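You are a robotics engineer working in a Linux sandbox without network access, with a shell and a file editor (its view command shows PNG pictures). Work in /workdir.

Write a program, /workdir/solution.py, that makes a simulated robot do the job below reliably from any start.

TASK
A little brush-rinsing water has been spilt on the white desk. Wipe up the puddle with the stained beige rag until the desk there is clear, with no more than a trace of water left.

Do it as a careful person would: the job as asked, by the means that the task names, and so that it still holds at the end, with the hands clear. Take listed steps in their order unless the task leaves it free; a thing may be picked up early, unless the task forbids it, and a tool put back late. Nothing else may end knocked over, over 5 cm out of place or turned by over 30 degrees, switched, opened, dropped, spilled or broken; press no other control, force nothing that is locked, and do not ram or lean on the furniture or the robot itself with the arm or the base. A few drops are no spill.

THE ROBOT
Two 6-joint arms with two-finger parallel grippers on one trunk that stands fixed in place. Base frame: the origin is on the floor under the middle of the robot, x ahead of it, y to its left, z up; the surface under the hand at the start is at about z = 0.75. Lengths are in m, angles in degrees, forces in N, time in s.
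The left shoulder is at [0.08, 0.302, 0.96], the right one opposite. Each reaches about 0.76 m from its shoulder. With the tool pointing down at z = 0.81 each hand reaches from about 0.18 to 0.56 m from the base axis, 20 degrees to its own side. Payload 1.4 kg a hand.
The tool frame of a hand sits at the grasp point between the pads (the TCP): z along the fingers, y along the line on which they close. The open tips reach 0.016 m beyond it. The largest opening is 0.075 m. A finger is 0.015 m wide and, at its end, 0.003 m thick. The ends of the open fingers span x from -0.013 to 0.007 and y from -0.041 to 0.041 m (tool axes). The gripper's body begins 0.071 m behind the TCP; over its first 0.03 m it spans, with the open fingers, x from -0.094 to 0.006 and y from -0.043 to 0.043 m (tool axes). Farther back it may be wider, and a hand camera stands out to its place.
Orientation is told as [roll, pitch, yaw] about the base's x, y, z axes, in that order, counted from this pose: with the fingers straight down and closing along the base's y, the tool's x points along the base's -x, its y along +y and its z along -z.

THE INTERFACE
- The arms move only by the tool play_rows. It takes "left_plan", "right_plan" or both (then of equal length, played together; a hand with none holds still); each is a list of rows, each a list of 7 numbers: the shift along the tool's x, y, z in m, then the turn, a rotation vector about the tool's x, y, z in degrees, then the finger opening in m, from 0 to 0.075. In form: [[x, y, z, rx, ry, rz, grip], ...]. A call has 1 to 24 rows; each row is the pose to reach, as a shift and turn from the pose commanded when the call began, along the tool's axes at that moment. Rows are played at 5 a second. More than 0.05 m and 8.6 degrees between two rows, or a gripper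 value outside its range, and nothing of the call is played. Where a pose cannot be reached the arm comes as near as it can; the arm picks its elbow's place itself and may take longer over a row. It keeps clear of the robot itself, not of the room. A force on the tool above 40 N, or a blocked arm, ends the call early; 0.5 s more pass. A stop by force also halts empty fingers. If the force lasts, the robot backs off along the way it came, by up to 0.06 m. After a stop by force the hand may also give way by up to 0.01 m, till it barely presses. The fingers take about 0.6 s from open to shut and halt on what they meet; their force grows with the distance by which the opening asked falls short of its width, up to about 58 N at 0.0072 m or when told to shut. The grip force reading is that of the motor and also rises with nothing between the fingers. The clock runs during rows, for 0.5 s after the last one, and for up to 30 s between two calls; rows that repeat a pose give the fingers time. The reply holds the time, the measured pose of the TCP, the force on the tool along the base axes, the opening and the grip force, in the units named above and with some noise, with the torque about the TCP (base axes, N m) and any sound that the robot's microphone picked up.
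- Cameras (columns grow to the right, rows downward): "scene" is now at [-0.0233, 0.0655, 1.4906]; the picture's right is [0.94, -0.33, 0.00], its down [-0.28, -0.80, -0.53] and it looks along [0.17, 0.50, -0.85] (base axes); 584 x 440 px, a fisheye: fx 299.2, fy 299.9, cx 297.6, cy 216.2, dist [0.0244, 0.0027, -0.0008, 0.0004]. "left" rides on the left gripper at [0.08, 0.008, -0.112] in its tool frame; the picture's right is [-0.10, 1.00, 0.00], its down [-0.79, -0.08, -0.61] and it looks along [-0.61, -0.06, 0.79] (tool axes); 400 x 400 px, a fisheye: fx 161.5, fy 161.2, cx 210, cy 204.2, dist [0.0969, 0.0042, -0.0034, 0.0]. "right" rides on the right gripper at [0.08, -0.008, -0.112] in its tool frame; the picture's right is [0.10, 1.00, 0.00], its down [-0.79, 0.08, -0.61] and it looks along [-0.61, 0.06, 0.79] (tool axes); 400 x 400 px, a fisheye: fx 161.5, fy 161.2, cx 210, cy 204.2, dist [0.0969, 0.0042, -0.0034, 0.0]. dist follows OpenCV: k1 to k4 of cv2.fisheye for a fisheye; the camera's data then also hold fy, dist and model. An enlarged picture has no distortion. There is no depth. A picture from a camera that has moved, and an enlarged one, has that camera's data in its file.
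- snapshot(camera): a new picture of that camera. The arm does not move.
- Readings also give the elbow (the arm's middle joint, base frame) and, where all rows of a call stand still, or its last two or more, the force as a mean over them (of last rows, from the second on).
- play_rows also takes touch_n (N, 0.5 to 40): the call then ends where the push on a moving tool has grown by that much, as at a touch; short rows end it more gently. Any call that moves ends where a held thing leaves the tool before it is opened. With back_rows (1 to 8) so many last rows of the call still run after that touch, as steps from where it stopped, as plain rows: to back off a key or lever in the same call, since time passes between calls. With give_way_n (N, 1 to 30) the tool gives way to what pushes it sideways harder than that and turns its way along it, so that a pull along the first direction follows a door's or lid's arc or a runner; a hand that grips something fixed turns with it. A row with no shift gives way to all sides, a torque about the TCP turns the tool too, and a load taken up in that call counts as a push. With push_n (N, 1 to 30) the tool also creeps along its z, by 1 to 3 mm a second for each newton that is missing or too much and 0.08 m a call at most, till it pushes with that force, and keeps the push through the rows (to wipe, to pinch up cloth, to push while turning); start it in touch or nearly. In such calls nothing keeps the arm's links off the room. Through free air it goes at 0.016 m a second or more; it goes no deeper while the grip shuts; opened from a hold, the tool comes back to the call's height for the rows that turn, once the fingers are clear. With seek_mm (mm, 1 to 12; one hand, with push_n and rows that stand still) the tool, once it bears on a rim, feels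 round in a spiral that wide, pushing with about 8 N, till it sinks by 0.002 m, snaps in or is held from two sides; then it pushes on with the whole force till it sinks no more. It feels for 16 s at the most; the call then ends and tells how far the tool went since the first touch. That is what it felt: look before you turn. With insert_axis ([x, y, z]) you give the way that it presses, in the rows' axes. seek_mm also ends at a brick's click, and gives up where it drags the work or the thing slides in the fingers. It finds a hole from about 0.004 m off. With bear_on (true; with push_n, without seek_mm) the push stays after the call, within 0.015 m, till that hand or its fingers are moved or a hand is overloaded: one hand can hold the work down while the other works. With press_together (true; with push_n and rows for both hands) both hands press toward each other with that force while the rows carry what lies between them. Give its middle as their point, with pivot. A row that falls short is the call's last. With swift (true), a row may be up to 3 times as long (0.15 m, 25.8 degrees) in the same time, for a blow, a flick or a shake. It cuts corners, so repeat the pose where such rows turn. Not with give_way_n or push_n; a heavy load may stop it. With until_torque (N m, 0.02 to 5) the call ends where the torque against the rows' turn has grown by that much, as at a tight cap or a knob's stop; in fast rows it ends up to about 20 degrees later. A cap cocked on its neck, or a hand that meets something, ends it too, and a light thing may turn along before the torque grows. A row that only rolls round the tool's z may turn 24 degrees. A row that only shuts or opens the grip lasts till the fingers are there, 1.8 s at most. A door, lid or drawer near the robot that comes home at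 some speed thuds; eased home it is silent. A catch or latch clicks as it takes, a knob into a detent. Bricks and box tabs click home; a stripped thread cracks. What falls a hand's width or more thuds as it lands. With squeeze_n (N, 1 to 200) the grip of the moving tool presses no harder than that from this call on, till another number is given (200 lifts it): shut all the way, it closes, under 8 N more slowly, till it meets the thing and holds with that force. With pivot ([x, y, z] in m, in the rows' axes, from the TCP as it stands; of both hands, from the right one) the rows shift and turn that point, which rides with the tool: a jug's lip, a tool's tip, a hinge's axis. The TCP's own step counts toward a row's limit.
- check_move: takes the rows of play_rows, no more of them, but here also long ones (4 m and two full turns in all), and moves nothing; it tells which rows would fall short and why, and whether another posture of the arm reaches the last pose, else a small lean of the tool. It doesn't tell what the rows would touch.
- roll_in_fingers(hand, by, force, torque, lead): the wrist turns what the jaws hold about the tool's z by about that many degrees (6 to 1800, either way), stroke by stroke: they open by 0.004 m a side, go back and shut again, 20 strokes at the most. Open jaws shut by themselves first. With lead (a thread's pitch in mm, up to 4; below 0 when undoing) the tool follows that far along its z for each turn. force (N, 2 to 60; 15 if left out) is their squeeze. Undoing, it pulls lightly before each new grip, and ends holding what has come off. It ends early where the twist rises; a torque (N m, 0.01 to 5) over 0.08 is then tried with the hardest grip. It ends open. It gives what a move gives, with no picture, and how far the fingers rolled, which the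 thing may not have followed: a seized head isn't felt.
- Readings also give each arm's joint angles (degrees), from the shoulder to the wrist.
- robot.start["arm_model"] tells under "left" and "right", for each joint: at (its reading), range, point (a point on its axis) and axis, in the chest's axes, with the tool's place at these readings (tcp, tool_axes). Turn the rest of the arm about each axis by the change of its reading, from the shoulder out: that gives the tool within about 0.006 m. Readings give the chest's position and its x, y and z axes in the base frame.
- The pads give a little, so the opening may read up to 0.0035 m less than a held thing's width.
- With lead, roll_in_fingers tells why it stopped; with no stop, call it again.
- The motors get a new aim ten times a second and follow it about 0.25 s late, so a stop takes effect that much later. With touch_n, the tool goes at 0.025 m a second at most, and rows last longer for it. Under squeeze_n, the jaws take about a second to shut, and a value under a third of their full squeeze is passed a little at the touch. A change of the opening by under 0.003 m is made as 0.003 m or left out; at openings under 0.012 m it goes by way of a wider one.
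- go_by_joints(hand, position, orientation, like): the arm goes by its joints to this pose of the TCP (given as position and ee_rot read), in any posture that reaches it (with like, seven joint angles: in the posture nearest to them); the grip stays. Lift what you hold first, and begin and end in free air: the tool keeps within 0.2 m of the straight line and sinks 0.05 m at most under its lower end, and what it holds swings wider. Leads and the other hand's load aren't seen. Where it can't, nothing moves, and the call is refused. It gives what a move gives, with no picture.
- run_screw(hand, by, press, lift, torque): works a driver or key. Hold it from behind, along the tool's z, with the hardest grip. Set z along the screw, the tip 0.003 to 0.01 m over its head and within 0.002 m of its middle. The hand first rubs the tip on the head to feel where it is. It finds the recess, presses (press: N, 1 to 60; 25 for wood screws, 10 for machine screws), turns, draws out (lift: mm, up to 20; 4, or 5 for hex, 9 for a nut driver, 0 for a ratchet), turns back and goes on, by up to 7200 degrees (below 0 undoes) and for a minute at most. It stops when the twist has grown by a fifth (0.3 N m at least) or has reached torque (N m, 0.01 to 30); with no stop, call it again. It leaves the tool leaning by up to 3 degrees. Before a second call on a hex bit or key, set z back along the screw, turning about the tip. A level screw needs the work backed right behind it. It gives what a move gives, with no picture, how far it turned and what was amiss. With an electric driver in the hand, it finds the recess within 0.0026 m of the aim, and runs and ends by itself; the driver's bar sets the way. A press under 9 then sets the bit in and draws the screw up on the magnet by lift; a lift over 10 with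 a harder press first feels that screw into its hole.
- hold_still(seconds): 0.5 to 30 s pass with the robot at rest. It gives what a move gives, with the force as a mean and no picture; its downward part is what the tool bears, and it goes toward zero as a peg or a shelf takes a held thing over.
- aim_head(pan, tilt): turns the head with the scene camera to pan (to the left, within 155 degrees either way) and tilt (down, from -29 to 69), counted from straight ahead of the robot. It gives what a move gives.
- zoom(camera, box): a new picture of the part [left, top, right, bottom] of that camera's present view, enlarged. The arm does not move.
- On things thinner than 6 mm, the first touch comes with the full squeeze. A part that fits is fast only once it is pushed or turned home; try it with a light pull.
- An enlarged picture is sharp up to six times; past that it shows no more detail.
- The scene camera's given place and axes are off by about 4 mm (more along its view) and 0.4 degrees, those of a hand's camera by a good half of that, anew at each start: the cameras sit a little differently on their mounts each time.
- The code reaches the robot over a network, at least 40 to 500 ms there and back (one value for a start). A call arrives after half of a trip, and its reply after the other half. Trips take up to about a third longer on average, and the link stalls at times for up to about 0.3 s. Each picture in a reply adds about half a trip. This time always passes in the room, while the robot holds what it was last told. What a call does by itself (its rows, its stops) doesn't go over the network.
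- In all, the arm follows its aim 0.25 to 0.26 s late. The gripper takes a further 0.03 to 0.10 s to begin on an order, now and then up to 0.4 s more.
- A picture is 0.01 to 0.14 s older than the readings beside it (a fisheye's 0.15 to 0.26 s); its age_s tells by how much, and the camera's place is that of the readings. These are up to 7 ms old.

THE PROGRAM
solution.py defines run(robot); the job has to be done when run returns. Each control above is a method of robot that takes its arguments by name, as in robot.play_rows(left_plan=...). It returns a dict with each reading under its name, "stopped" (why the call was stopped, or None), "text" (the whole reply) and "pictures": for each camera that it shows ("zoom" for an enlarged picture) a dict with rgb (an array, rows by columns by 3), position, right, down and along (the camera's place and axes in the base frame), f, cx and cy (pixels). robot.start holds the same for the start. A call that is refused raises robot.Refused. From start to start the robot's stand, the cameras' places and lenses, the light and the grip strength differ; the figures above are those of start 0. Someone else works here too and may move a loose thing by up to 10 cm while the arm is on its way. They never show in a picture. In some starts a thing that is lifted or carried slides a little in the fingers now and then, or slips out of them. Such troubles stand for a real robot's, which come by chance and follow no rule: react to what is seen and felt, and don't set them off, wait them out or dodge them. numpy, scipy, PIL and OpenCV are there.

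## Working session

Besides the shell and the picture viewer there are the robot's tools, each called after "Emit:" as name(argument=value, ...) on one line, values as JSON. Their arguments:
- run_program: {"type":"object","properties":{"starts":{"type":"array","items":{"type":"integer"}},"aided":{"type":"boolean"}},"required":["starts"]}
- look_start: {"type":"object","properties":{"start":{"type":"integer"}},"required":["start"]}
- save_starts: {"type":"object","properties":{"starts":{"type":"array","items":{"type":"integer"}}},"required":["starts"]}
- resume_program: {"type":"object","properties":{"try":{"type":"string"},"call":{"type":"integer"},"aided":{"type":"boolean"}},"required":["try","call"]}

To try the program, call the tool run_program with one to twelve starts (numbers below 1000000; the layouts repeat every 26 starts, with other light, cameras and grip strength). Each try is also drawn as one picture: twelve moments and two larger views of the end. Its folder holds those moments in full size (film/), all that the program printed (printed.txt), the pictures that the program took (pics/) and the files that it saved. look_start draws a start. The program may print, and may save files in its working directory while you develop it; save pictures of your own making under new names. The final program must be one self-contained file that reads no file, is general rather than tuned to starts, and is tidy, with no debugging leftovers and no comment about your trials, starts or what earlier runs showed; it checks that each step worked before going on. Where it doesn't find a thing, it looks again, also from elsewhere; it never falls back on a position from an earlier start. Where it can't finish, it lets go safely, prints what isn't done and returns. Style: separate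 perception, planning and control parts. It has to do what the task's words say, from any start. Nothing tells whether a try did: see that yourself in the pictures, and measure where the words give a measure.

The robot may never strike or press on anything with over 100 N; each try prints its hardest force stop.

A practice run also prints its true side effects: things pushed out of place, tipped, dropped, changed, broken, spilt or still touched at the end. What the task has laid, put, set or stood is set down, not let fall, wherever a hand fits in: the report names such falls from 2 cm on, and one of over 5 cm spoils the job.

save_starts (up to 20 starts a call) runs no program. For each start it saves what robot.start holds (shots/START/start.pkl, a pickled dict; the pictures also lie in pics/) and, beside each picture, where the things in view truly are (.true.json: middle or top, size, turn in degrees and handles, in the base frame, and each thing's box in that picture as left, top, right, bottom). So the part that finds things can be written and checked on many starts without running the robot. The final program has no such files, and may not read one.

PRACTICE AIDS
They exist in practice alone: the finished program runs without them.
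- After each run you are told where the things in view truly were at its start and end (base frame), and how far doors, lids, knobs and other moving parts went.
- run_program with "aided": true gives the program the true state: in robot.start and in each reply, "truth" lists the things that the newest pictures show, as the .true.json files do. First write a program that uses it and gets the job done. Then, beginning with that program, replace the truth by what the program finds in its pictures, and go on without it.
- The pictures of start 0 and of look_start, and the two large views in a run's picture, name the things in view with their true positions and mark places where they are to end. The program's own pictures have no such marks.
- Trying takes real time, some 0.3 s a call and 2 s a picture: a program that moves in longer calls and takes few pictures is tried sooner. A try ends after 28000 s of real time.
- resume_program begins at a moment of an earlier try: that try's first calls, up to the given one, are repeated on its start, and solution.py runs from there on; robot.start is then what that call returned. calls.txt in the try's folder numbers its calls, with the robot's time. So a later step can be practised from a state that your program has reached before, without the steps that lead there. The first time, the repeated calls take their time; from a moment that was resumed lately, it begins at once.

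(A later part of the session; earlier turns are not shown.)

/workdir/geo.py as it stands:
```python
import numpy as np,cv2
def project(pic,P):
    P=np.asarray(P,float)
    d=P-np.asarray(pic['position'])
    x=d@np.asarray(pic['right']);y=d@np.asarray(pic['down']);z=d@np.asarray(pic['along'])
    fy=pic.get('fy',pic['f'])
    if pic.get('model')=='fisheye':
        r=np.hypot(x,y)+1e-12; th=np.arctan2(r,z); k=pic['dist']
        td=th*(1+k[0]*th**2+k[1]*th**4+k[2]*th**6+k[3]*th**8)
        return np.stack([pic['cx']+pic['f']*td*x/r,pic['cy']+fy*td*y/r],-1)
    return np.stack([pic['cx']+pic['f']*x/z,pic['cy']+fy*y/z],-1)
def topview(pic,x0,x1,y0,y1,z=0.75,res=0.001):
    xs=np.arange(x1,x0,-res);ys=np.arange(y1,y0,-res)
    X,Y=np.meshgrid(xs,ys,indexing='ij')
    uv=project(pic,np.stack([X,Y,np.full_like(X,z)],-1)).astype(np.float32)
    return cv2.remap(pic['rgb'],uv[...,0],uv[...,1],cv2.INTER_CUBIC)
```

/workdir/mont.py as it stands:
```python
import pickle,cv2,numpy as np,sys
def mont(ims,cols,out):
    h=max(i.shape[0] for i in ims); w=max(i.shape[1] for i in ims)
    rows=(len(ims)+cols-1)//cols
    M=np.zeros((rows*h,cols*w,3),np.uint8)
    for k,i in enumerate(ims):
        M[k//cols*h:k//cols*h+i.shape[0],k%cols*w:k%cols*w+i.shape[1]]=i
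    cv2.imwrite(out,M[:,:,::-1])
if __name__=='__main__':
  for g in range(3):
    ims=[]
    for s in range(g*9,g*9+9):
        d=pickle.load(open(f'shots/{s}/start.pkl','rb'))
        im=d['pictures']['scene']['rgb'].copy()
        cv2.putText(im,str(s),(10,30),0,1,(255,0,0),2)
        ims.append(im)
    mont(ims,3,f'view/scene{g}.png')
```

```bash
cd /workdir; ls -R runs/003_start1; head -120 runs/003_start1/printed.txt; cat runs/003_start1/calls.txt
```

```text
runs/003_start1:
calls.txt
film
film.png
pics
printed.txt
r001.pkl
r002.pkl
r003.pkl
r004.pkl
r005.pkl
r006.pkl
r007.pkl
r008.pkl
r009.pkl
r010.pkl
r011.pkl
r012.pkl
r013.pkl
r014.pkl
r015.pkl
r016.pkl
r017.pkl
r018.pkl
r019.pkl
solution.py

runs/003_start1/film:
00_0s.png
01_0s.png
02_5s.png
03_5s.png
04_5s.png
05_7s.png
06_7s.png
07_12s.png
08_12s.png
09_12s.png
10_16s.png
11_16s.png

runs/003_start1/pics:
000_left.json
000_left.png
000_right.json
000_right.png
000_scene.json
000_scene.png
006_scene.json
006_scene.png
007_zoom.json
007_zoom.png
009_left.json
009_left.png
010_right.json
010_right.png
011_scene.json
011_scene.png
020_right.json
020_right.png
# 1 play_rows {}
time_s: 1.1
left_position: [0.2845, 0.3811, 0.9101]
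left_ee_rot: [0.7, -0.1, -0.5]
left_force: [0.0, 0.1, 0.6]
left_torque: [-0.01, 0.02, -0.01]
left_width: 0.075
left_gripper_force: 0.0
left_joint angles: [-16.4, 3.8, 0.0, 116.8, 59.1, 90.6, -16.9]
left_elbow: [0.0959, 0.311, 1.2231]
right_position: [0.2724, 0.0085, 0.9975]
right_ee_rot: [1.1, -0.5, 0.2]
right_force: [0.8, 0.5, -2.2]
right_torque: [0.16, -0.11, 0.0]
right_width: 0.075
right_gripper_force: 0.1
right_joint angles: [50.1, 29.1, 0.0, 63.8, 85.9, 89.6, 50.0]
right_elbow: [0.1547, -0.186, 1.1909]
right hand out of reach, approached as far as the arm can: row 2 (row 2: joint 4 at its end (1 is at the shoulder); short by 0.017 m and 0.0 degrees)
right joints allow a turn about the tool's z of: [60.0, -10.0]
chest position: [-0.0001, -0.0001, 0.96]
chest axes: [[1.0, 0.0, 0.0], [0.0, 1.0, 0.0], [0.0, 0.0, 1.0]]
head pan, tilt: [-7.5, 59.5]
# 2 play_rows {}
time_s: 3.5
left_position: [0.2845, 0.3811, 0.9101]
left_ee_rot: [0.7, -0.1, -0.5]
left_force: [-0.3, -0.4, -0.1]
left_torque: [0.02, 0.0, -0.01]
left_width: 0.075
left_gripper_force: 0.1
left_joint angles: [-16.4, 3.8, 0.0, 116.8, 59.1, 90.6, -16.9]
left_elbow: [0.0959, 0.311, 1.2231]
right_position: [0.2711, -0.2541, 1.0306]
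right_ee_rot: [-0.4, -0.1, -0.5]
right_force: [3.3, 0.7, 0.2]
right_torque: [0.07, -0.06, -0.08]
right_width: 0.075
right_gripper_force: 0.0
right_joint angles: [10.4, -1.9, 0.0, 94.9, 87.0, 90.5, 10.9]
right_elbow: [0.071, -0.2979, 1.224]
right joints allow a turn about the tool's z of: [50.0, -80.0]
chest position: [-0.0001, -0.0001, 0.96]
chest axes: [[1.0, 0.0, 0.0], [0.0, 1.0, 0.0], [0.0, 0.0, 1.0]]
head pan, tilt: [-7.5, 59.5]
# 3 play_rows {}
time_s: 5.2
left_position: [0.2794, 0.4506, 0.9999]
left_ee_rot: [0.5, -0.1, -0.2]
left_force: [-5.0, -4.1, -4.2]
left_torque: [0.11, -0.02, 0.04]
left_width: 0.075
left_gripper_force: 0.0
left_joint angles: [-29.5, 6.6, 0.0, 93.1, 80.0, 90.4, -29.7]
left_elbow: [0.1039, 0.3248, 1.2221]
right_position: [0.2706, -0.2544, 1.0307]
right_ee_rot: [-0.5, -0.1, -0.5]
right_force: [3.3, 1.7, 1.5]
right_torque: [0.03, -0.09, -0.02]
right_width: 0.075
right_gripper_force: 0.0
right_joint angles: [10.4, -2.0, 0.0, 95.0, 87.0, 90.5, 10.9]
right_elbow: [0.071, -0.2979, 1.224]
left joints allow a turn about the tool's z of: [90.0, -160.0]
chest position: [-0.0001, -0.0001, 0.96]
chest axes: [[1.0, 0.0, 0.0], [0.0, 1.0, 0.0], [0.0, 0.0, 1.0]]
head pan, tilt: [-7.5, 59.5]
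# 4 aim_head {'pan': 20, 'tilt': 66}
time_s: 6.8
left_position: [0.2796, 0.4507, 1.0]
left_ee_rot: [0.5, -0.1, -0.2]
left_force: [-2.9, -1.5, -2.1]
left_torque: [0.06, 0.0, 0.06]
left_width: 0.075
left_gripper_force: 0.0
left_joint angles: [-29.5, 6.6, 0.0, 93.1, 80.0, 90.4, -29.7]
left_elbow: [0.1039, 0.3248, 1.2221]
right_position: [0.2706, -0.2544, 1.0307]
right_ee_rot: [-0.5, -0.1, -0.5]
right_force: [4.1, 0.1, 1.0]
right_torque: [0.03, -0.1, -0.06]
right_width: 0.075
right_gripper_force: 0.1
right_joint angles: [10.4, -2.0, 0.0, 95.0, 87.0, 90.5, 10.9]
right_elbow: [0.0701, -0.2979, 1.2241]
chest position: [-0.0001, -0.0001, 0.96]
chest axes: [[1.0, 0.0, 0.0], [0.0, 1.0, 0.0], [0.0, 0.0, 1.0]]
head pan, tilt: [19.9, 65.9]
# 5 snapshot {'camera': 'scene'}
taken
# 6 zoom {'camera': 'scene', 'box': [180, 110, 420, 290]}
2.22 times; it has an f, cx and cy of its own
# 7 play_rows {}
time_s: 10.6
left_position: [0.2977, 0.12, 0.9222]
left_ee_rot: [-0.8, 0.3, 0.2]
left_force: [-5.4, 4.2, -1.5]
left_torque: [-0.04, 0.04, -0.08]
left_width: 0.075
left_gripper_force: 0.0
left_joint angles: [32.1, 14.7, 0.0, 101.2, 63.9, 89.1, 32.3]
left_elbow: [0.1339, 0.2541, 1.2149]
right_position: [0.2704, -0.2545, 1.0307]
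right_ee_rot: [-0.5, -0.1, -0.5]
right_force: [2.4, 0.9, 1.2]
right_torque: [-0.02, -0.08, -0.07]
right_width: 0.075
right_gripper_force: 0.0
right_joint angles: [10.3, -2.0, 0.0, 95.0, 87.0, 90.5, 10.9]
right_elbow: [0.0701, -0.2979, 1.2241]
left joints allow a turn about the tool's z of: [160.0, -80.0]
chest position: [-0.0001, -0.0001, 0.96]
chest axes: [[1.0, 0.0, 0.0], [0.0, 1.0, 0.0], [0.0, 0.0, 1.0]]
head pan, tilt: [19.9, 65.9]
# 8 snapshot {'camera': 'left'}
taken
# 9 snapshot {'camera': 'right'}
taken
# 10 snapshot {'camera': 'scene'}
taken
1 1.1 s play_rows
2 3.5 s play_rows
3 5.2 s play_rows
4 6.8 s aim_head
5 7.2 s snapshot
6 7.6 s zoom
7 10.6 s play_rows
8 10.9 s snapshot
9 11.4 s snapshot
10 11.9 s snapshot
11 12.4 s check_move
12 12.7 s check_move
13 13.0 s check_move
14 13.4 s check_move
15 13.7 s check_move
16 14.0 s check_move
17 14.3 s check_move
18 15.8 s play_rows
19 16.2 s snapshot
```

View /workdir/runs/003_start1/film.png

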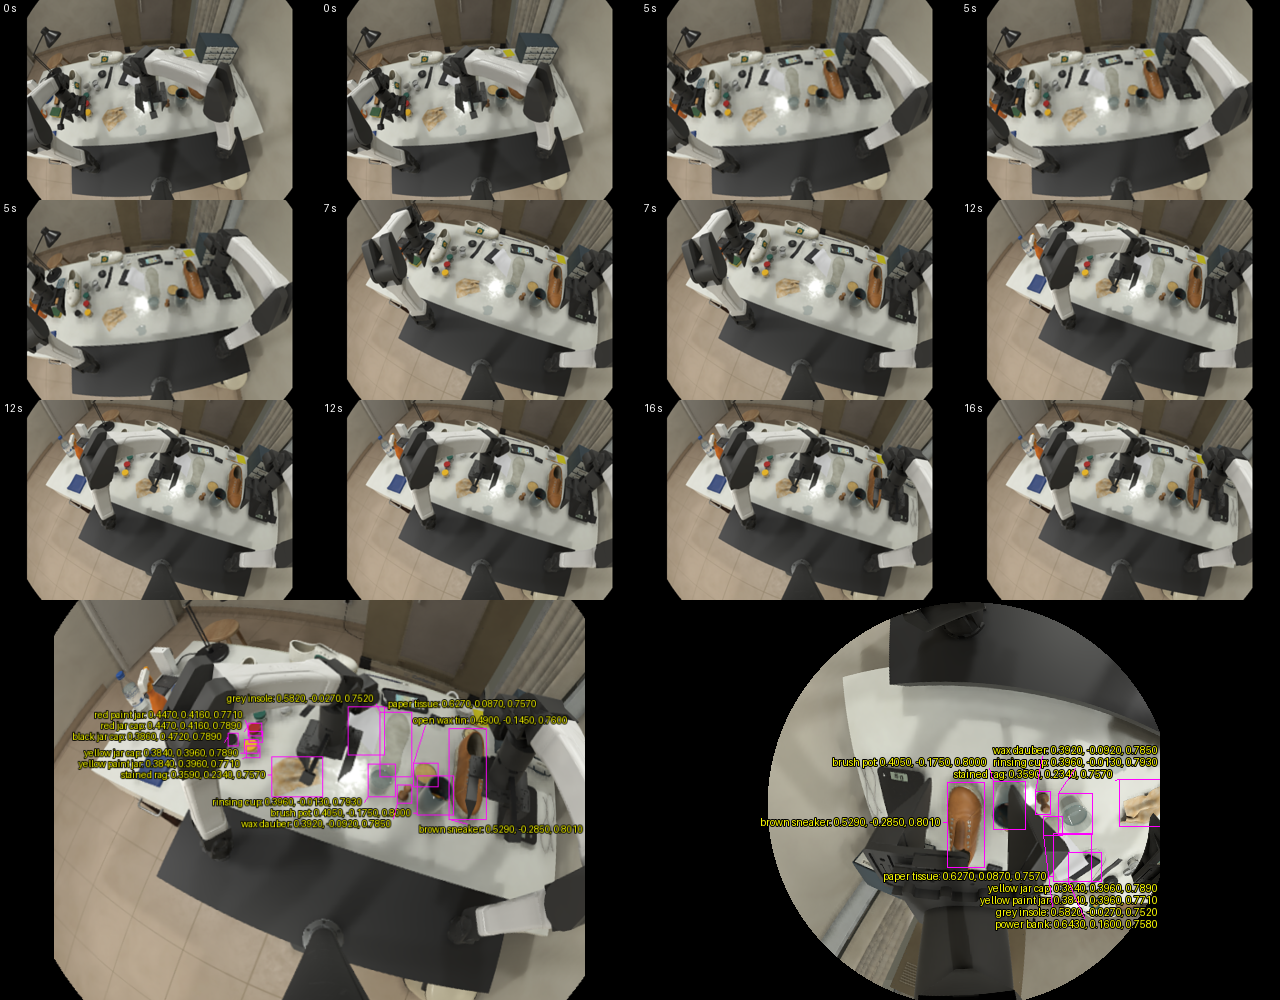

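View /workdir/runs/003_start1/pics/007_zoom.png

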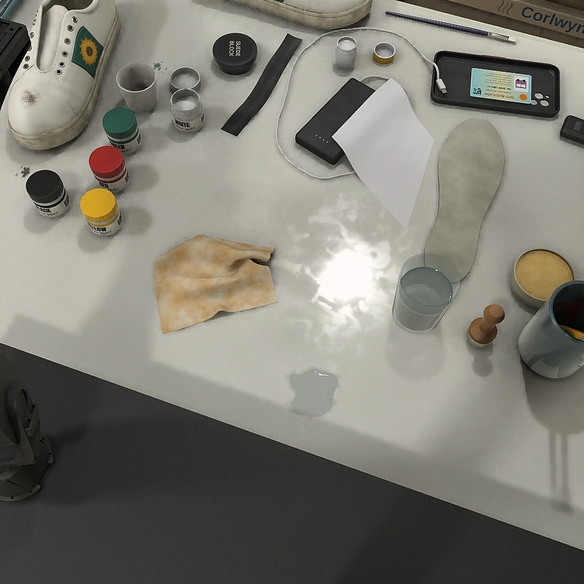

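```bash
cd /workdir; python3 -c "
import cv2,numpy as np
from mont import mont
ims=[cv2.resize(cv2.imread(f'runs/003_start1/pics/{n}.png')[:,:,::-1],None,fx=2,fy=2,interpolation=cv2.INTER_CUBIC) for n in ['009_left','010_right','011_scene','020_right']]
mont(ims,2,'view/a.png')
"; cat runs/003_start1/pics/007_zoom.json; python3 -c "
import pickle
o=pickle.load(open('/workdir/runs/003_start1/r006.pkl','rb'));print(o.keys()); print(o['pictures']['zoom']['rgb'].shape)
o=pickle.load(open('/workdir/runs/003_start1/r007.pkl','rb'));print(o.keys(),o['pictures'])
o=pickle.load(open('/workdir/runs/003_start1/r011.pkl','rb'));print({k:v for k,v in o.items() if k!='truth'})
"
```

```text
{"position": [0.0105, 0.0205, 1.4819], "right": [0.3409, -0.9401, 0.0], "down": [-0.8583, -0.3112, -0.4081], "along": [0.3836, 0.1391, -0.9129], "f": 662.8, "cx": 285.3, "cy": 333.1, "age_s": 0.211}dict_keys(['stopped', 'text', '2.22 times; it has an f, cx and cy of its own', 'truth', 'pictures'])
(584, 584, 3)
dict_keys(['stopped', 'text', 'time_s', 'left_position', 'left_ee_rot', 'left_force', 'left_torque', 'left_width', 'left_gripper_force', 'left_joint angles', 'left_elbow', 'right_position', 'right_ee_rot', 'right_force', 'right_torque', 'right_width', 'right_gripper_force', 'right_joint angles', 'right_elbow', "left joints allow a turn about the tool's z of", 'chest position', 'chest axes', 'head pan, tilt', 'truth', 'pictures']) {}
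{'stopped': None, 'text': "left hand would fall short: row 1 (row 1: the arm would meet the robot's body; short by 0.007 m and 3.0 degrees; no clear posture reaches the last pose from here; it does with the tool turned by [0.0, 15.0, 0.0] degrees about the base axes)", 'left hand would fall short': "row 1 (row 1: the arm would meet the robot's body; short by 0.007 m and 3.0 degrees; no clear posture reaches the last pose from here; it does with the tool turned by [0.0, 15.0, 0.0] degrees about the base axes)", 'pictures': {}}
```

View /workdir/view/a.png

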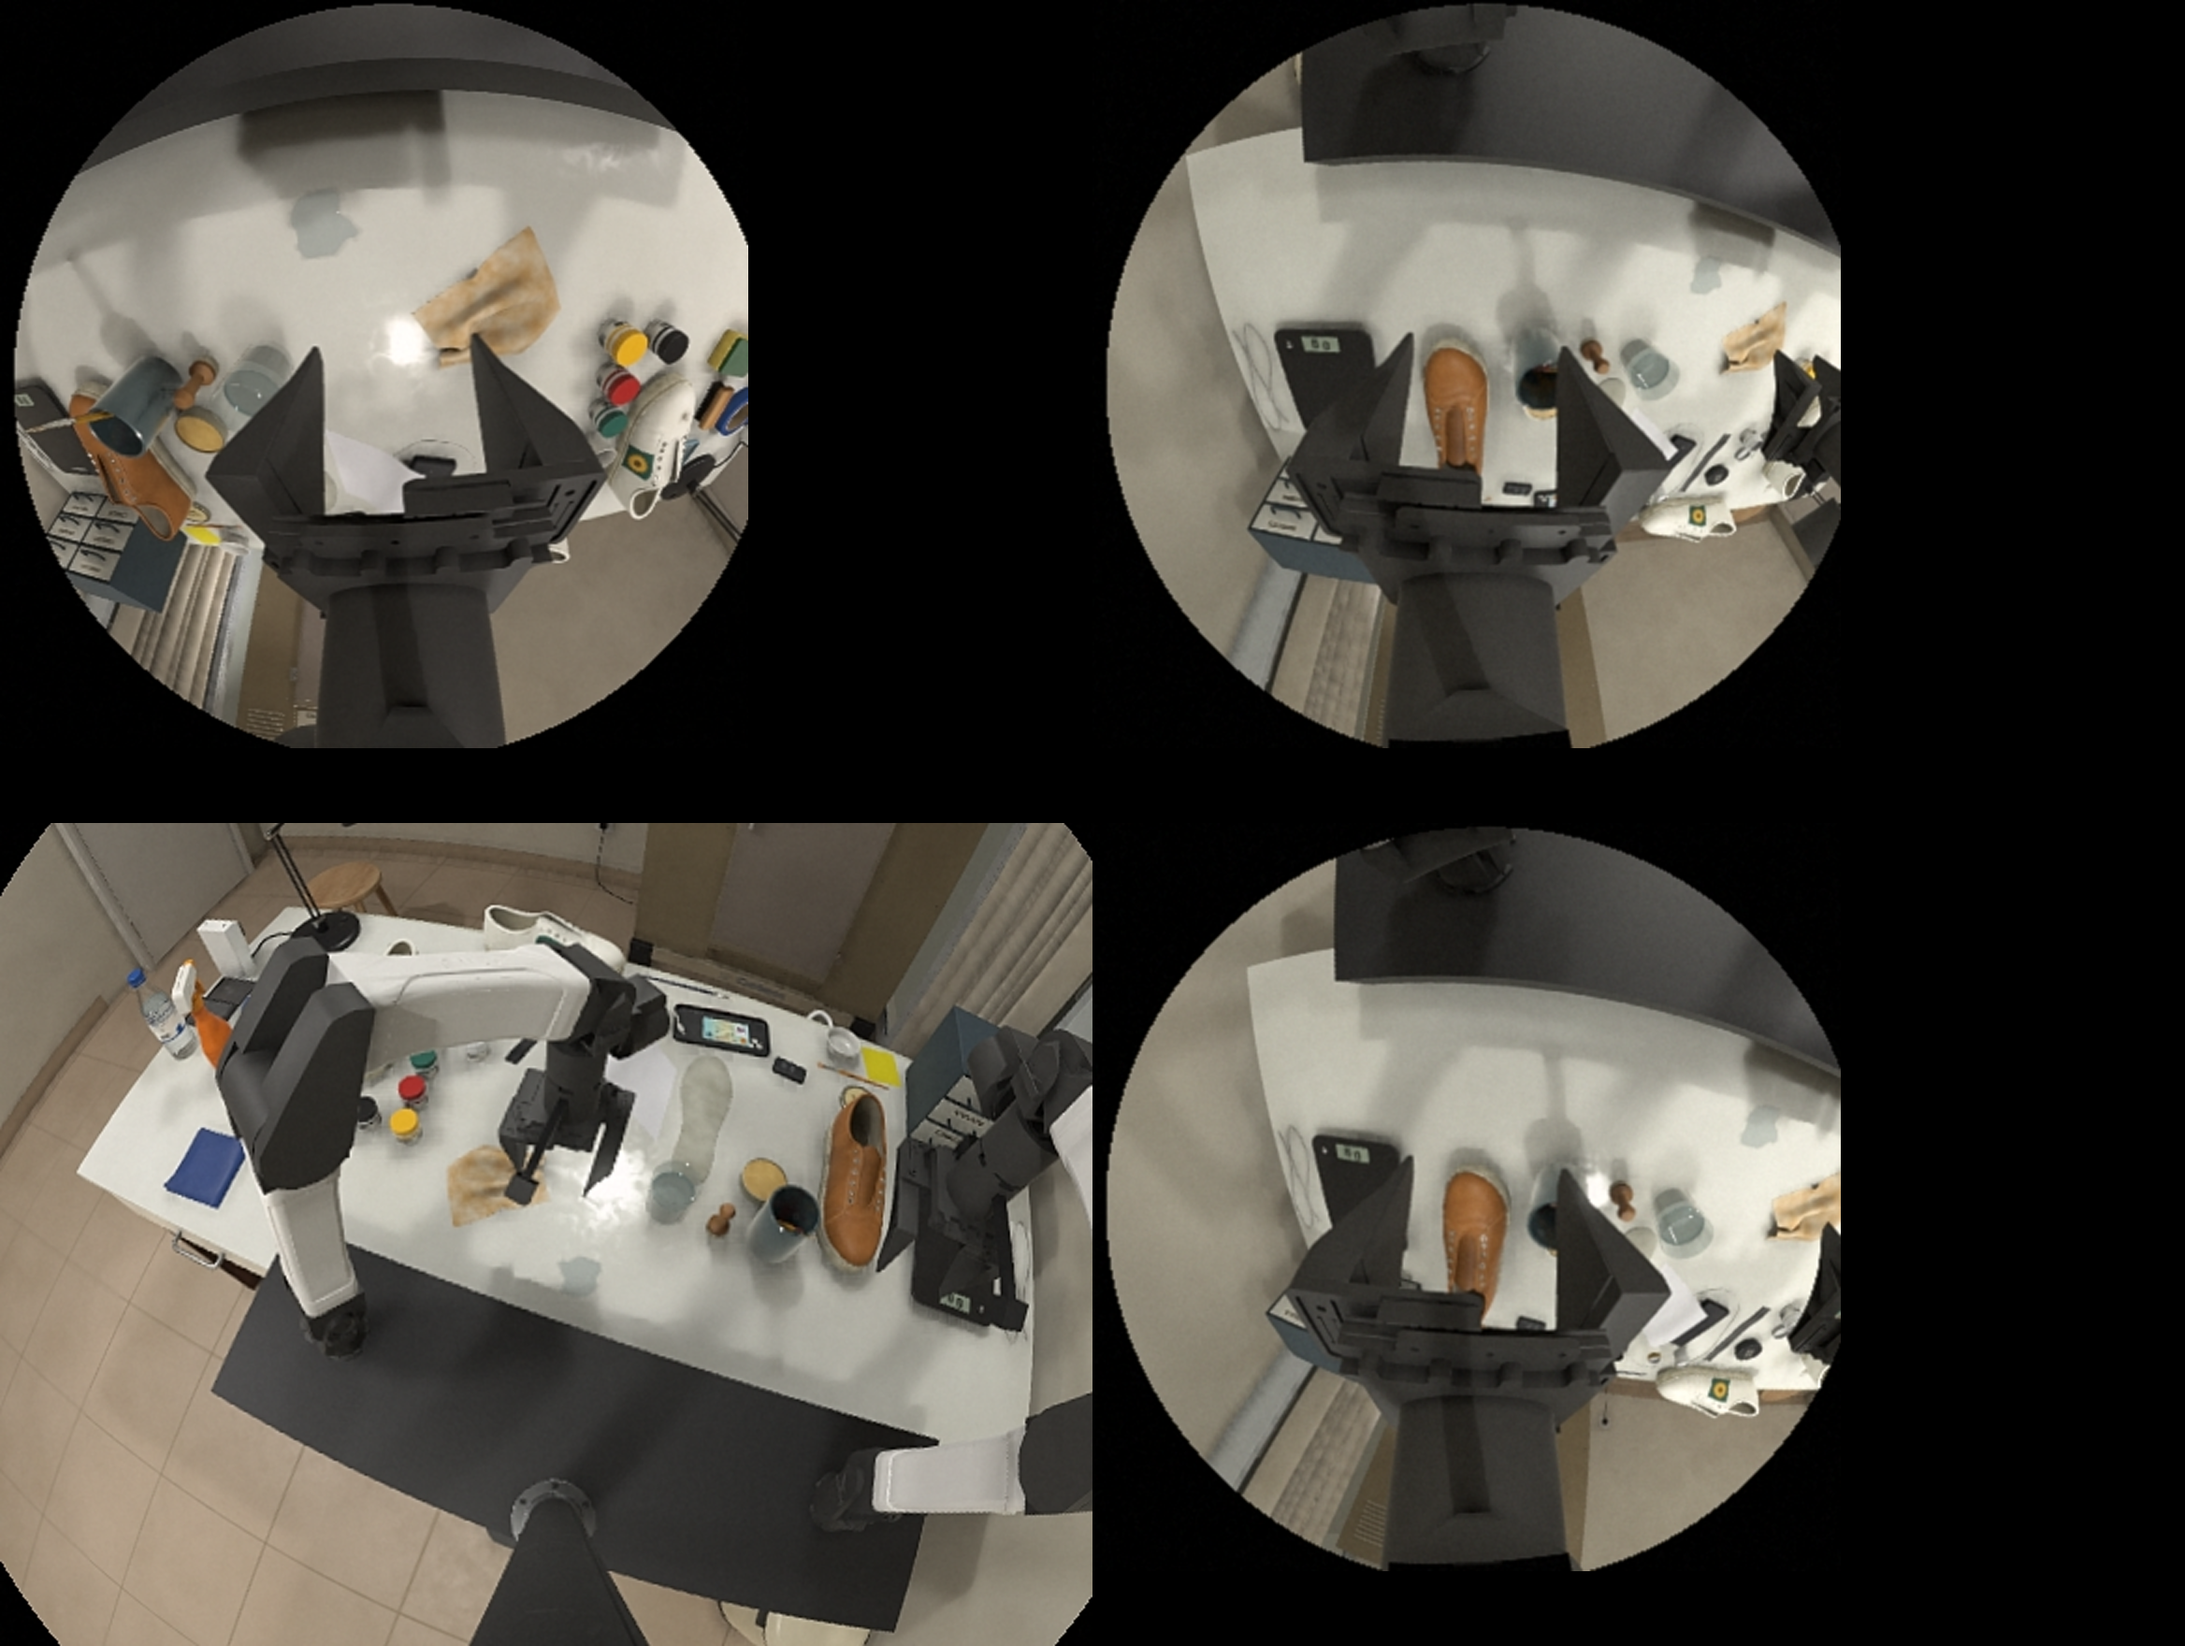

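```bash
cd /workdir; cat >> geo.py <<'E'
def ray(pic,uv):
    uv=np.asarray(uv,float)
    x=(uv[...,0]-pic['cx'])/pic['f'];y=(uv[...,1]-pic['cy'])/pic.get('fy',pic['f'])
    if pic.get('model')=='fisheye':
        td=np.hypot(x,y)+1e-12;th=td.copy();k=pic['dist']
        for _ in range(20): th=td/(1+k[0]*th**2+k[1]*th**4+k[2]*th**6+k[3]*th**8)
        d=np.stack([np.sin(th)*x/td,np.sin(th)*y/td,np.cos(th)],-1)
    else: d=np.stack([x,y,np.ones_like(x)],-1)
    return d@np.array([pic['right'],pic['down'],pic['along']])
def onz(pic,uv,z):
    d=ray(pic,uv);p=np.asarray(pic['position'])
    return p+d*((z-p[2])/d[...,2])[...,None]
def load(path):
    import json
    p=json.load(open(path+'.json'));p['rgb']=cv2.imread(path+'.png')[:,:,::-1].copy();return p
E
python3 -c "
from geo import *
L=load('runs/003_start1/pics/009_left');Z=load('runs/003_start1/pics/007_zoom');R=load('runs/003_start1/pics/010_right')
print(L['position'])
for z in [.75,.78,.8,.82,.84,.86,.88,.9]:
    print(z,onz(L,[215,31],z).round(3),onz(L,[215,48],z).round(3),onz(Z,[292,452],z).round(3),onz(R,[200,83],z).round(3))
print(onz(Z,[314,392],.75),onz(L,[172,120],.75))
"
```

```text
[0.2176, 0.1296, 1.035]
0.75 [0.122 0.142 0.75 ] [0.147 0.14  0.75 ] [0.183 0.075 0.75 ] [ 0.171 -0.287  0.75 ]
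0.78 [0.132 0.141 0.78 ] [0.155 0.139 0.78 ] [0.176 0.073 0.78 ] [ 0.172 -0.285  0.78 ]
0.8 [0.138 0.14  0.8  ] [0.16  0.138 0.8  ] [0.172 0.072 0.8  ] [ 0.173 -0.283  0.8  ]
0.82 [0.145 0.139 0.82 ] [0.165 0.137 0.82 ] [0.167 0.07  0.82 ] [ 0.174 -0.282  0.82 ]
0.84 [0.152 0.138 0.84 ] [0.17  0.136 0.84 ] [0.162 0.069 0.84 ] [ 0.175 -0.281  0.84 ]
0.86 [0.159 0.137 0.86 ] [0.175 0.136 0.86 ] [0.157 0.067 0.86 ] [ 0.176 -0.279  0.86 ]
0.88 [0.165 0.136 0.88 ] [0.179 0.135 0.88 ] [0.153 0.066 0.88 ] [ 0.177 -0.278  0.88 ]
0.9 [0.172 0.135 0.9  ] [0.184 0.134 0.9  ] [0.148 0.064 0.9  ] [ 0.178 -0.277  0.9  ]
[0.25886155 0.07504568 0.75      ] [0.25096537 0.05792353 0.75      ]
```

```bash
cd /workdir; cat > base_exp.py <<'E'
import numpy as np, pickle
from scipy.spatial.transform import Rotation as Rot
R0=np.diag([-1.,1.,-1.])
def rot(rpy): return Rot.from_euler('xyz',rpy,degrees=True).as_matrix()@R0
def project(pic,P):
    P=np.asarray(P,float)
    d=P-np.asarray(pic['position'])
    x=d@np.asarray(pic['right']);y=d@np.asarray(pic['down']);z=d@np.asarray(pic['along'])
    fy=pic.get('fy',pic['f'])
    if pic.get('model')=='fisheye':
        r=np.hypot(x,y)+1e-12; th=np.arctan2(r,z); k=pic['dist']
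        td=th*(1+k[0]*th**2+k[1]*th**4+k[2]*th**6+k[3]*th**8)
        return np.stack([pic['cx']+pic['f']*td*x/r,pic['cy']+fy*td*y/r],-1)
    return np.stack([pic['cx']+pic['f']*x/z,pic['cy']+fy*y/z],-1)
class B:
    def __init__(s,robot): s.r=robot; s.last=robot.start; s.n=0; s.scene=None
    def call(s,name,**k):
        o=getattr(s.r,name)(**k); s.n+=1
        print('#',s.n,name,{a:b for a,b in k.items() if 'plan' not in a})
        for l in o['text'].split('\n'):
            if not l.startswith(('right_','chest','head','left_elbow','left joints','right joints')): print('   ',l)
        if o['stopped']: print('   STOPPED',o['stopped'])
        for t in o.get('truth',[]) if isinstance(o.get('truth'),list) else o.get('truth',{}).get('things',[]):
            if t['name']=='stained rag' and name in('snapshot','zoom'): print('    truth',t)
        if 'left_position' in o: s.last=o
        return o
    def rows(s,h,p,rpy,g,step=0.035):
        p0=np.array(s.last[h+'_position']);Ra=rot(s.last[h+'_ee_rot'])
        d=Ra.T@(np.array(p)-p0); rv=Rot.from_matrix(Ra.T@rot(rpy)).as_rotvec(degrees=True)
        n=int(max(np.linalg.norm(d)/step,np.linalg.norm(rv)/7))+1
        return [list(d*i/n)+list(rv*i/n)+[g] for i in range(1,n+1)]
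    def go(s,h,p,rpy,g=0.075,step=0.035,**k):
        return s.call('play_rows',**{h+'_plan':s.rows(h,p,rpy,g,step)},**k)
    def path(s,h,pts,g,**k):
        p0=np.array(s.last[h+'_position']);Ra=rot(s.last[h+'_ee_rot'])
        rows=[list(Ra.T@np.array([p[0]-p0[0],p[1]-p0[1],0]))+[0,0,0,g] for p in pts]
        return s.call('play_rows',**{h+'_plan':rows},**k)
    def look(s,p,half):
        if s.scene is None: s.scene=s.call('snapshot',camera='scene')['pictures']['scene']
        u,v=project(s.scene,p)
        return s.call('zoom',camera='scene',box=[int(u-half),int(v-half),int(u+half),int(v+half)])
E
cat base_exp.py - > solution.py <<'E'
def run(robot):
    b=B(robot)
    b.go('right',[0.27,-0.25,0.99],[0,0,0])
    b.go('left',[0.28,0.42,0.97],[0,0,0])
    b.call('aim_head',pan=20,tilt=66)
    b.look([0.259,0.075,0.75],45)
    b.look([0.32,0.16,0.75],80)
    Y=30
    b.go('left',[0.355,0.235,0.90],[0,0,Y])
    b.go('left',[0.355,0.235,0.80],[0,0,Y],g=0.06)
    b.call('snapshot',camera='left')
    b.look([0.32,0.16,0.75],80)
    b.go('left',[0.355,0.235,0.775],[0,0,Y],g=0.06,step=0.01)
    b.call('play_rows',left_plan=[[0,0,0,0,0,0,0.06]]*8,push_n=4)
    b.call('snapshot',camera='left')
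    b.call('play_rows',left_plan=[[0,0,0,0,0,0,g] for g in [0.05,0.04,0.03,0.02,0.01,0,0,0]],push_n=4)
    b.call('snapshot',camera='left')
    b.look([0.32,0.16,0.75],80)
    b.go('left',[0.355,0.235,0.88],[0,0,Y],g=0.0,step=0.02)
    b.call('snapshot',camera='left')
    b.look([0.32,0.16,0.75],80)
    b.go('left',[0.259,0.075,0.88],[0,0,Y],g=0.0,step=0.02)
    b.go('left',[0.259,0.075,0.785],[0,0,Y],g=0.0,step=0.02)
    b.call('play_rows',left_plan=[[0,0,0,0,0,0,0.0]]*10,push_n=5)
    b.call('snapshot',camera='left')
    b.look([0.32,0.16,0.75],80)
    b.go('left',[0.259,0.075,0.88],[0,0,Y],g=0.0,step=0.02)
    b.go('left',[0.355,0.235,0.88],[0,0,Y],g=0.0,step=0.02)
    b.call('snapshot',camera='left')
    b.look([0.259,0.075,0.75],45)
E
```

```text
(no output)
```

Emit:
run_program(starts=[1], aided=true)

```text
start 1: the program ran to its end; ended at 37 s after 28 calls; force stops 0; side effects: rag was laid on the spill, not wiped over it; picture: runs/004_start1/film.png
truly, at the start (base frame, m): stained rag middle [0.359, 0.234, 0.757], its own corners [[0.423, 0.179, 0.753], [0.352, 0.149, 0.751], [0.266, 0.263, 0.751], [0.362, 0.272, 0.751]], 71% lying open; yellow jar cap middle [0.384, 0.396, 0.789], turned -90.0 degrees; yellow paint jar middle [0.384, 0.396, 0.771], turned -90.0 degrees; black jar cap middle [0.386, 0.472, 0.789], turned -90.0 degrees; black paint jar middle [0.386, 0.472, 0.771], turned -90.0 degrees; red jar cap middle [0.447, 0.416, 0.789], turned -90.0 degrees; rinsing cup middle [0.396, -0.013, 0.793], turned 180.0 degrees; red paint jar middle [0.447, 0.416, 0.771], turned -90.0 degrees; yellow paint brush middle [0.384, -0.169, 0.837], turned -178.0 degrees; red paint brush middle [0.385, -0.182, 0.838], turned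 179.0 degrees; wax dauber middle [0.392, -0.092, 0.785], turned 180.0 degrees; green jar cap middle [0.51, 0.428, 0.789], turned -90.0 degrees; green paint jar middle [0.51, 0.428, 0.771], turned -90.0 degrees; brush pot middle [0.405, -0.175, 0.8], turned 180.0 degrees; white paint jar middle [0.574, 0.362, 0.771], turned -90.0 degrees; open wax tin middle [0.49, -0.145, 0.76], turned 180.0 degrees
truly, at the end (base frame, m): stained rag middle [0.345, 0.255, 0.754], its own corners [[0.428, 0.212, 0.754], [0.324, 0.162, 0.752], [0.246, 0.286, 0.751], [0.354, 0.292, 0.751]], 85% lying open; yellow jar cap middle [0.384, 0.396, 0.789], turned -90.0 degrees; red paint brush middle [0.385, -0.182, 0.838], turned 179.0 degrees; yellow paint jar middle [0.384, 0.396, 0.771], turned -90.0 degrees; red jar cap middle [0.447, 0.416, 0.789], turned -90.0 degrees; red paint jar middle [0.447, 0.416, 0.771], turned -90.0 degrees; brush pot middle [0.405, -0.175, 0.8], turned 180.0 degrees; black jar cap middle [0.386, 0.472, 0.789], turned -90.0 degrees; green jar cap middle [0.51, 0.428, 0.789], turned -90.0 degrees; black paint jar middle [0.386, 0.472, 0.771], turned -90.0 degrees; rinsing cup middle [0.396, -0.013, 0.793], turned 180.0 degrees; green paint jar middle [0.51, 0.428, 0.771], turned -90.0 degrees; white paint jar middle [0.574, 0.362, 0.771], turned -90.0 degrees; wax dauber middle [0.392, -0.092, 0.785], turned 180.0 degrees; power bank middle [0.643, 0.16, 0.758], turned 162.0 degrees; mixing cup middle [0.585, 0.438, 0.773], turned 180.0 degrees
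truly, parts that move: kitchen scale tare button slides from 0 (shut) to 2 (open) mm: -0 at the start, -0 to -0 on the way, -0 at the end
ush_n': 5}
    time_s: 30.1
    left_position: [0.2623, 0.0726, 0.7693]
    left_ee_rot: [-0.8, -0.7, 30.2]
    left_force: [-0.5, 0.7, 7.1]
    left_mean force: [0.15, 0.34, 4.76]
    left_torque: [0.07, 0.03, 0.02]
    left_width: 0.0
    left_gripper_force: 39.5
    left_joint angles: [40.7, 27.1, 0.0, 123.7, 28.1, 90.4, 70.8]
# 23 snapshot {'camera': 'left'}
    taken
    truth {'name': 'stained rag', 'centre': [0.345, 0.255, 0.754], 'corners': [[0.324, 0.162, 0.752], [0.428, 0.212, 0.754], [0.336, 0.332, 0.752], [0.246, 0.286, 0.751]], 'top_z': 0.774, 'own_corners': [[0.428, 0.212, 0.754], [0.324, 0.162, 0.752], [0.246, 0.286, 0.751], [0.354, 0.292, 0.751]], 'lies_open': 0.85}
# 24 zoom {'camera': 'scene', 'box': [208, 131, 368, 291]}
    3.47 times; it has an f, cx and cy of its own
    truth {'name': 'stained rag', 'centre': [0.345, 0.255, 0.754], 'corners': [[0.324, 0.162, 0.752], [0.428, 0.212, 0.754], [0.336, 0.332, 0.752], [0.246, 0.286, 0.751]], 'top_z': 0.774, 'own_corners': [[0.428, 0.212, 0.754], [0.324, 0.162, 0.752], [0.246, 0.286, 0.751], [0.354, 0.292, 0.751]], 'lies_open': 0.85}
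# 25 play_rows {}
    time_s: 33.1
    left_position: [0.2574, 0.0785, 0.8666]
    left_ee_rot: [1.7, 0.3, 29.9]
    left_force: [-0.3, 0.2, -2.1]
    left_torque: [-0.02, -0.06, 0.01]
    left_width: 0.0
    left_gripper_force: 39.2
    left_joint angles: [40.4, 15.0, 0.0, 114.2, 52.5, 90.2, 70.3]
# 26 play_rows {}
    time_s: 36.0
    left_position: [0.3557, 0.2348, 0.884]
    left_ee_rot: [-0.6, -0.6, 30.0]
    left_force: [-7.2, -0.2, -1.5]
    left_torque: [0.05, -0.02, 0.07]
    left_width: 0.0
    left_gripper_force: 38.9
    left_joint angles: [7.3, 16.8, 0.0, 107.3, 55.0, 89.9, 37.4]
# 27 snapshot {'camera': 'left'}
    taken
    truth {'name': 'stained rag', 'centre': [0.345, 0.255, 0.754], 'corners': [[0.324, 0.162, 0.752], [0.428, 0.212, 0.754], [0.336, 0.332, 0.752], [0.246, 0.286, 0.751]], 'top_z': 0.774, 'own_corners': [[0.428, 0.212, 0.754], [0.324, 0.162, 0.752], [0.246, 0.286, 0.751], [0.354, 0.292, 0.751]], 'lies_open': 0.85}
# 28 zoom {'camera': 'scene', 'box': [265, 197, 355, 287]}
    6.32 times; it has an f, cx and cy of its own
    truth {'name': 'stained rag', 'centre': [0.345, 0.255, 0.754], 'corners': [[0.324, 0.162, 0.752], [0.428, 0.212, 0.754], [0.336, 0.332, 0.752], [0.246, 0.286, 0.751]], 'top_z': 0.774, 'own_corners': [[0.428, 0.212, 0.754], [0.324, 0.162, 0.752], [0.246, 0.286, 0.751], [0.354, 0.292, 0.751]], 'lies_open': 0.85}
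```

```bash
cd /workdir; cat > show.py <<'E'
import sys,glob,cv2,os
from mont import mont
run=sys.argv[1]; pat=sys.argv[2] if len(sys.argv)>2 else '*'; sz=int(sys.argv[3]) if len(sys.argv)>3 else 440; cols=int(sys.argv[4]) if len(sys.argv)>4 else 4
d=glob.glob(f'runs/{run}*')[0]
ims=[]
for f in sorted(glob.glob(f'{d}/pics/{pat}.png')):
    if os.path.basename(f).startswith('000'): continue
    im=cv2.imread(f)[:,:,::-1]; k=sz/max(im.shape[:2])
    im=cv2.resize(im,None,fx=k,fy=k,interpolation=cv2.INTER_AREA if k<1 else cv2.INTER_CUBIC)
    cv2.putText(im,os.path.basename(f)[:-4],(5,20),0,0.7,(255,0,0),2); ims.append(im)
mont(ims,cols,'view/a.png')
E
python3 show.py 004; grep -v -e truth -e joint -e torque runs/004_start1/printed.txt | sed -n 30,150p
```

```text
    left_position: [0.3534, 0.2372, 0.9039]
    left_ee_rot: [-0.6, -0.2, 29.8]
    left_force: [-4.8, 1.7, -1.0]
    left_width: 0.075
    left_gripper_force: 0.0
# 8 play_rows {}
    time_s: 10.7
    left_position: [0.3618, 0.2343, 0.8031]
    left_ee_rot: [-0.4, -0.9, 30.1]
    left_force: [-2.4, 1.4, 2.1]
    left_width: 0.0601
    left_gripper_force: 0.0
# 9 snapshot {'camera': 'left'}
    taken
# 10 zoom {'camera': 'scene', 'box': [208, 131, 368, 291]}
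    3.47 times; it has an f, cx and cy of its own
# 11 play_rows {}
    time_s: 13.0
    left_position: [0.3542, 0.2347, 0.7753]
    left_ee_rot: [0.4, 0.3, 30.1]
    left_force: [0.3, 0.7, 1.8]
    left_width: 0.0601
    left_gripper_force: 0.0
# 12 play_rows {'push_n': 4}
    time_s: 15.5
    left_position: [0.3542, 0.2348, 0.7683]
    left_ee_rot: [0.4, 0.3, 30.1]
    left_force: [-0.9, 0.8, 7.0]
    left_mean force: [-0.67, 0.42, 5.58]
    left_width: 0.0598
    left_gripper_force: 0.2
# 13 snapshot {'camera': 'left'}
    taken
# 14 play_rows {'push_n': 4}
    time_s: 18.6
    left_position: [0.3577, 0.2321, 0.7662]
    left_ee_rot: [-0.7, -0.1, 30.1]
    left_force: [-2.2, 0.8, 7.9]
    left_mean force: [-0.89, 0.39, 6.98]
    left_width: 0.0
    left_gripper_force: 39.4
# 15 snapshot {'camera': 'left'}
    taken
# 16 zoom {'camera': 'scene', 'box': [208, 131, 368, 291]}
    3.47 times; it has an f, cx and cy of its own
# 17 play_rows {}
    time_s: 21.6
    left_position: [0.3475, 0.2356, 0.865]
    left_ee_rot: [1.5, 1.8, 30.2]
    left_force: [-3.8, 1.8, -2.3]
    left_width: 0.0
    left_gripper_force: 38.9
# 18 snapshot {'camera': 'left'}
    taken
# 19 zoom {'camera': 'scene', 'box': [208, 131, 368, 291]}
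    3.47 times; it has an f, cx and cy of its own
# 20 play_rows {}
    time_s: 25.4
    left_position: [0.2606, 0.0764, 0.8802]
    left_ee_rot: [0.0, -0.5, 29.6]
    left_force: [-2.1, 3.9, -1.2]
    left_width: 0.0
    left_gripper_force: 38.9
# 21 play_rows {}
    time_s: 27.2
    left_position: [0.2623, 0.0725, 0.7898]
    left_ee_rot: [-0.8, -0.7, 30.1]
    left_force: [0.1, 0.2, 2.4]
    left_width: 0.0
    left_gripper_force: 39.0
# 22 play_rows {'push_n': 5}
    time_s: 30.1
    left_position: [0.2623, 0.0726, 0.7693]
    left_ee_rot: [-0.8, -0.7, 30.2]
    left_force: [-0.5, 0.7, 7.1]
    left_mean force: [0.15, 0.34, 4.76]
    left_width: 0.0
    left_gripper_force: 39.5
# 23 snapshot {'camera': 'left'}
    taken
# 24 zoom {'camera': 'scene', 'box': [208, 131, 368, 291]}
    3.47 times; it has an f, cx and cy of its own
# 25 play_rows {}
    time_s: 33.1
    left_position: [0.2574, 0.0785, 0.8666]
    left_ee_rot: [1.7, 0.3, 29.9]
    left_force: [-0.3, 0.2, -2.1]
    left_width: 0.0
    left_gripper_force: 39.2
# 26 play_rows {}
    time_s: 36.0
    left_position: [0.3557, 0.2348, 0.884]
    left_ee_rot: [-0.6, -0.6, 30.0]
    left_force: [-7.2, -0.2, -1.5]
    left_width: 0.0
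    left_gripper_force: 38.9
# 27 snapshot {'camera': 'left'}
    taken
# 28 zoom {'camera': 'scene', 'box': [265, 197, 355, 287]}
    6.32 times; it has an f, cx and cy of its own
```

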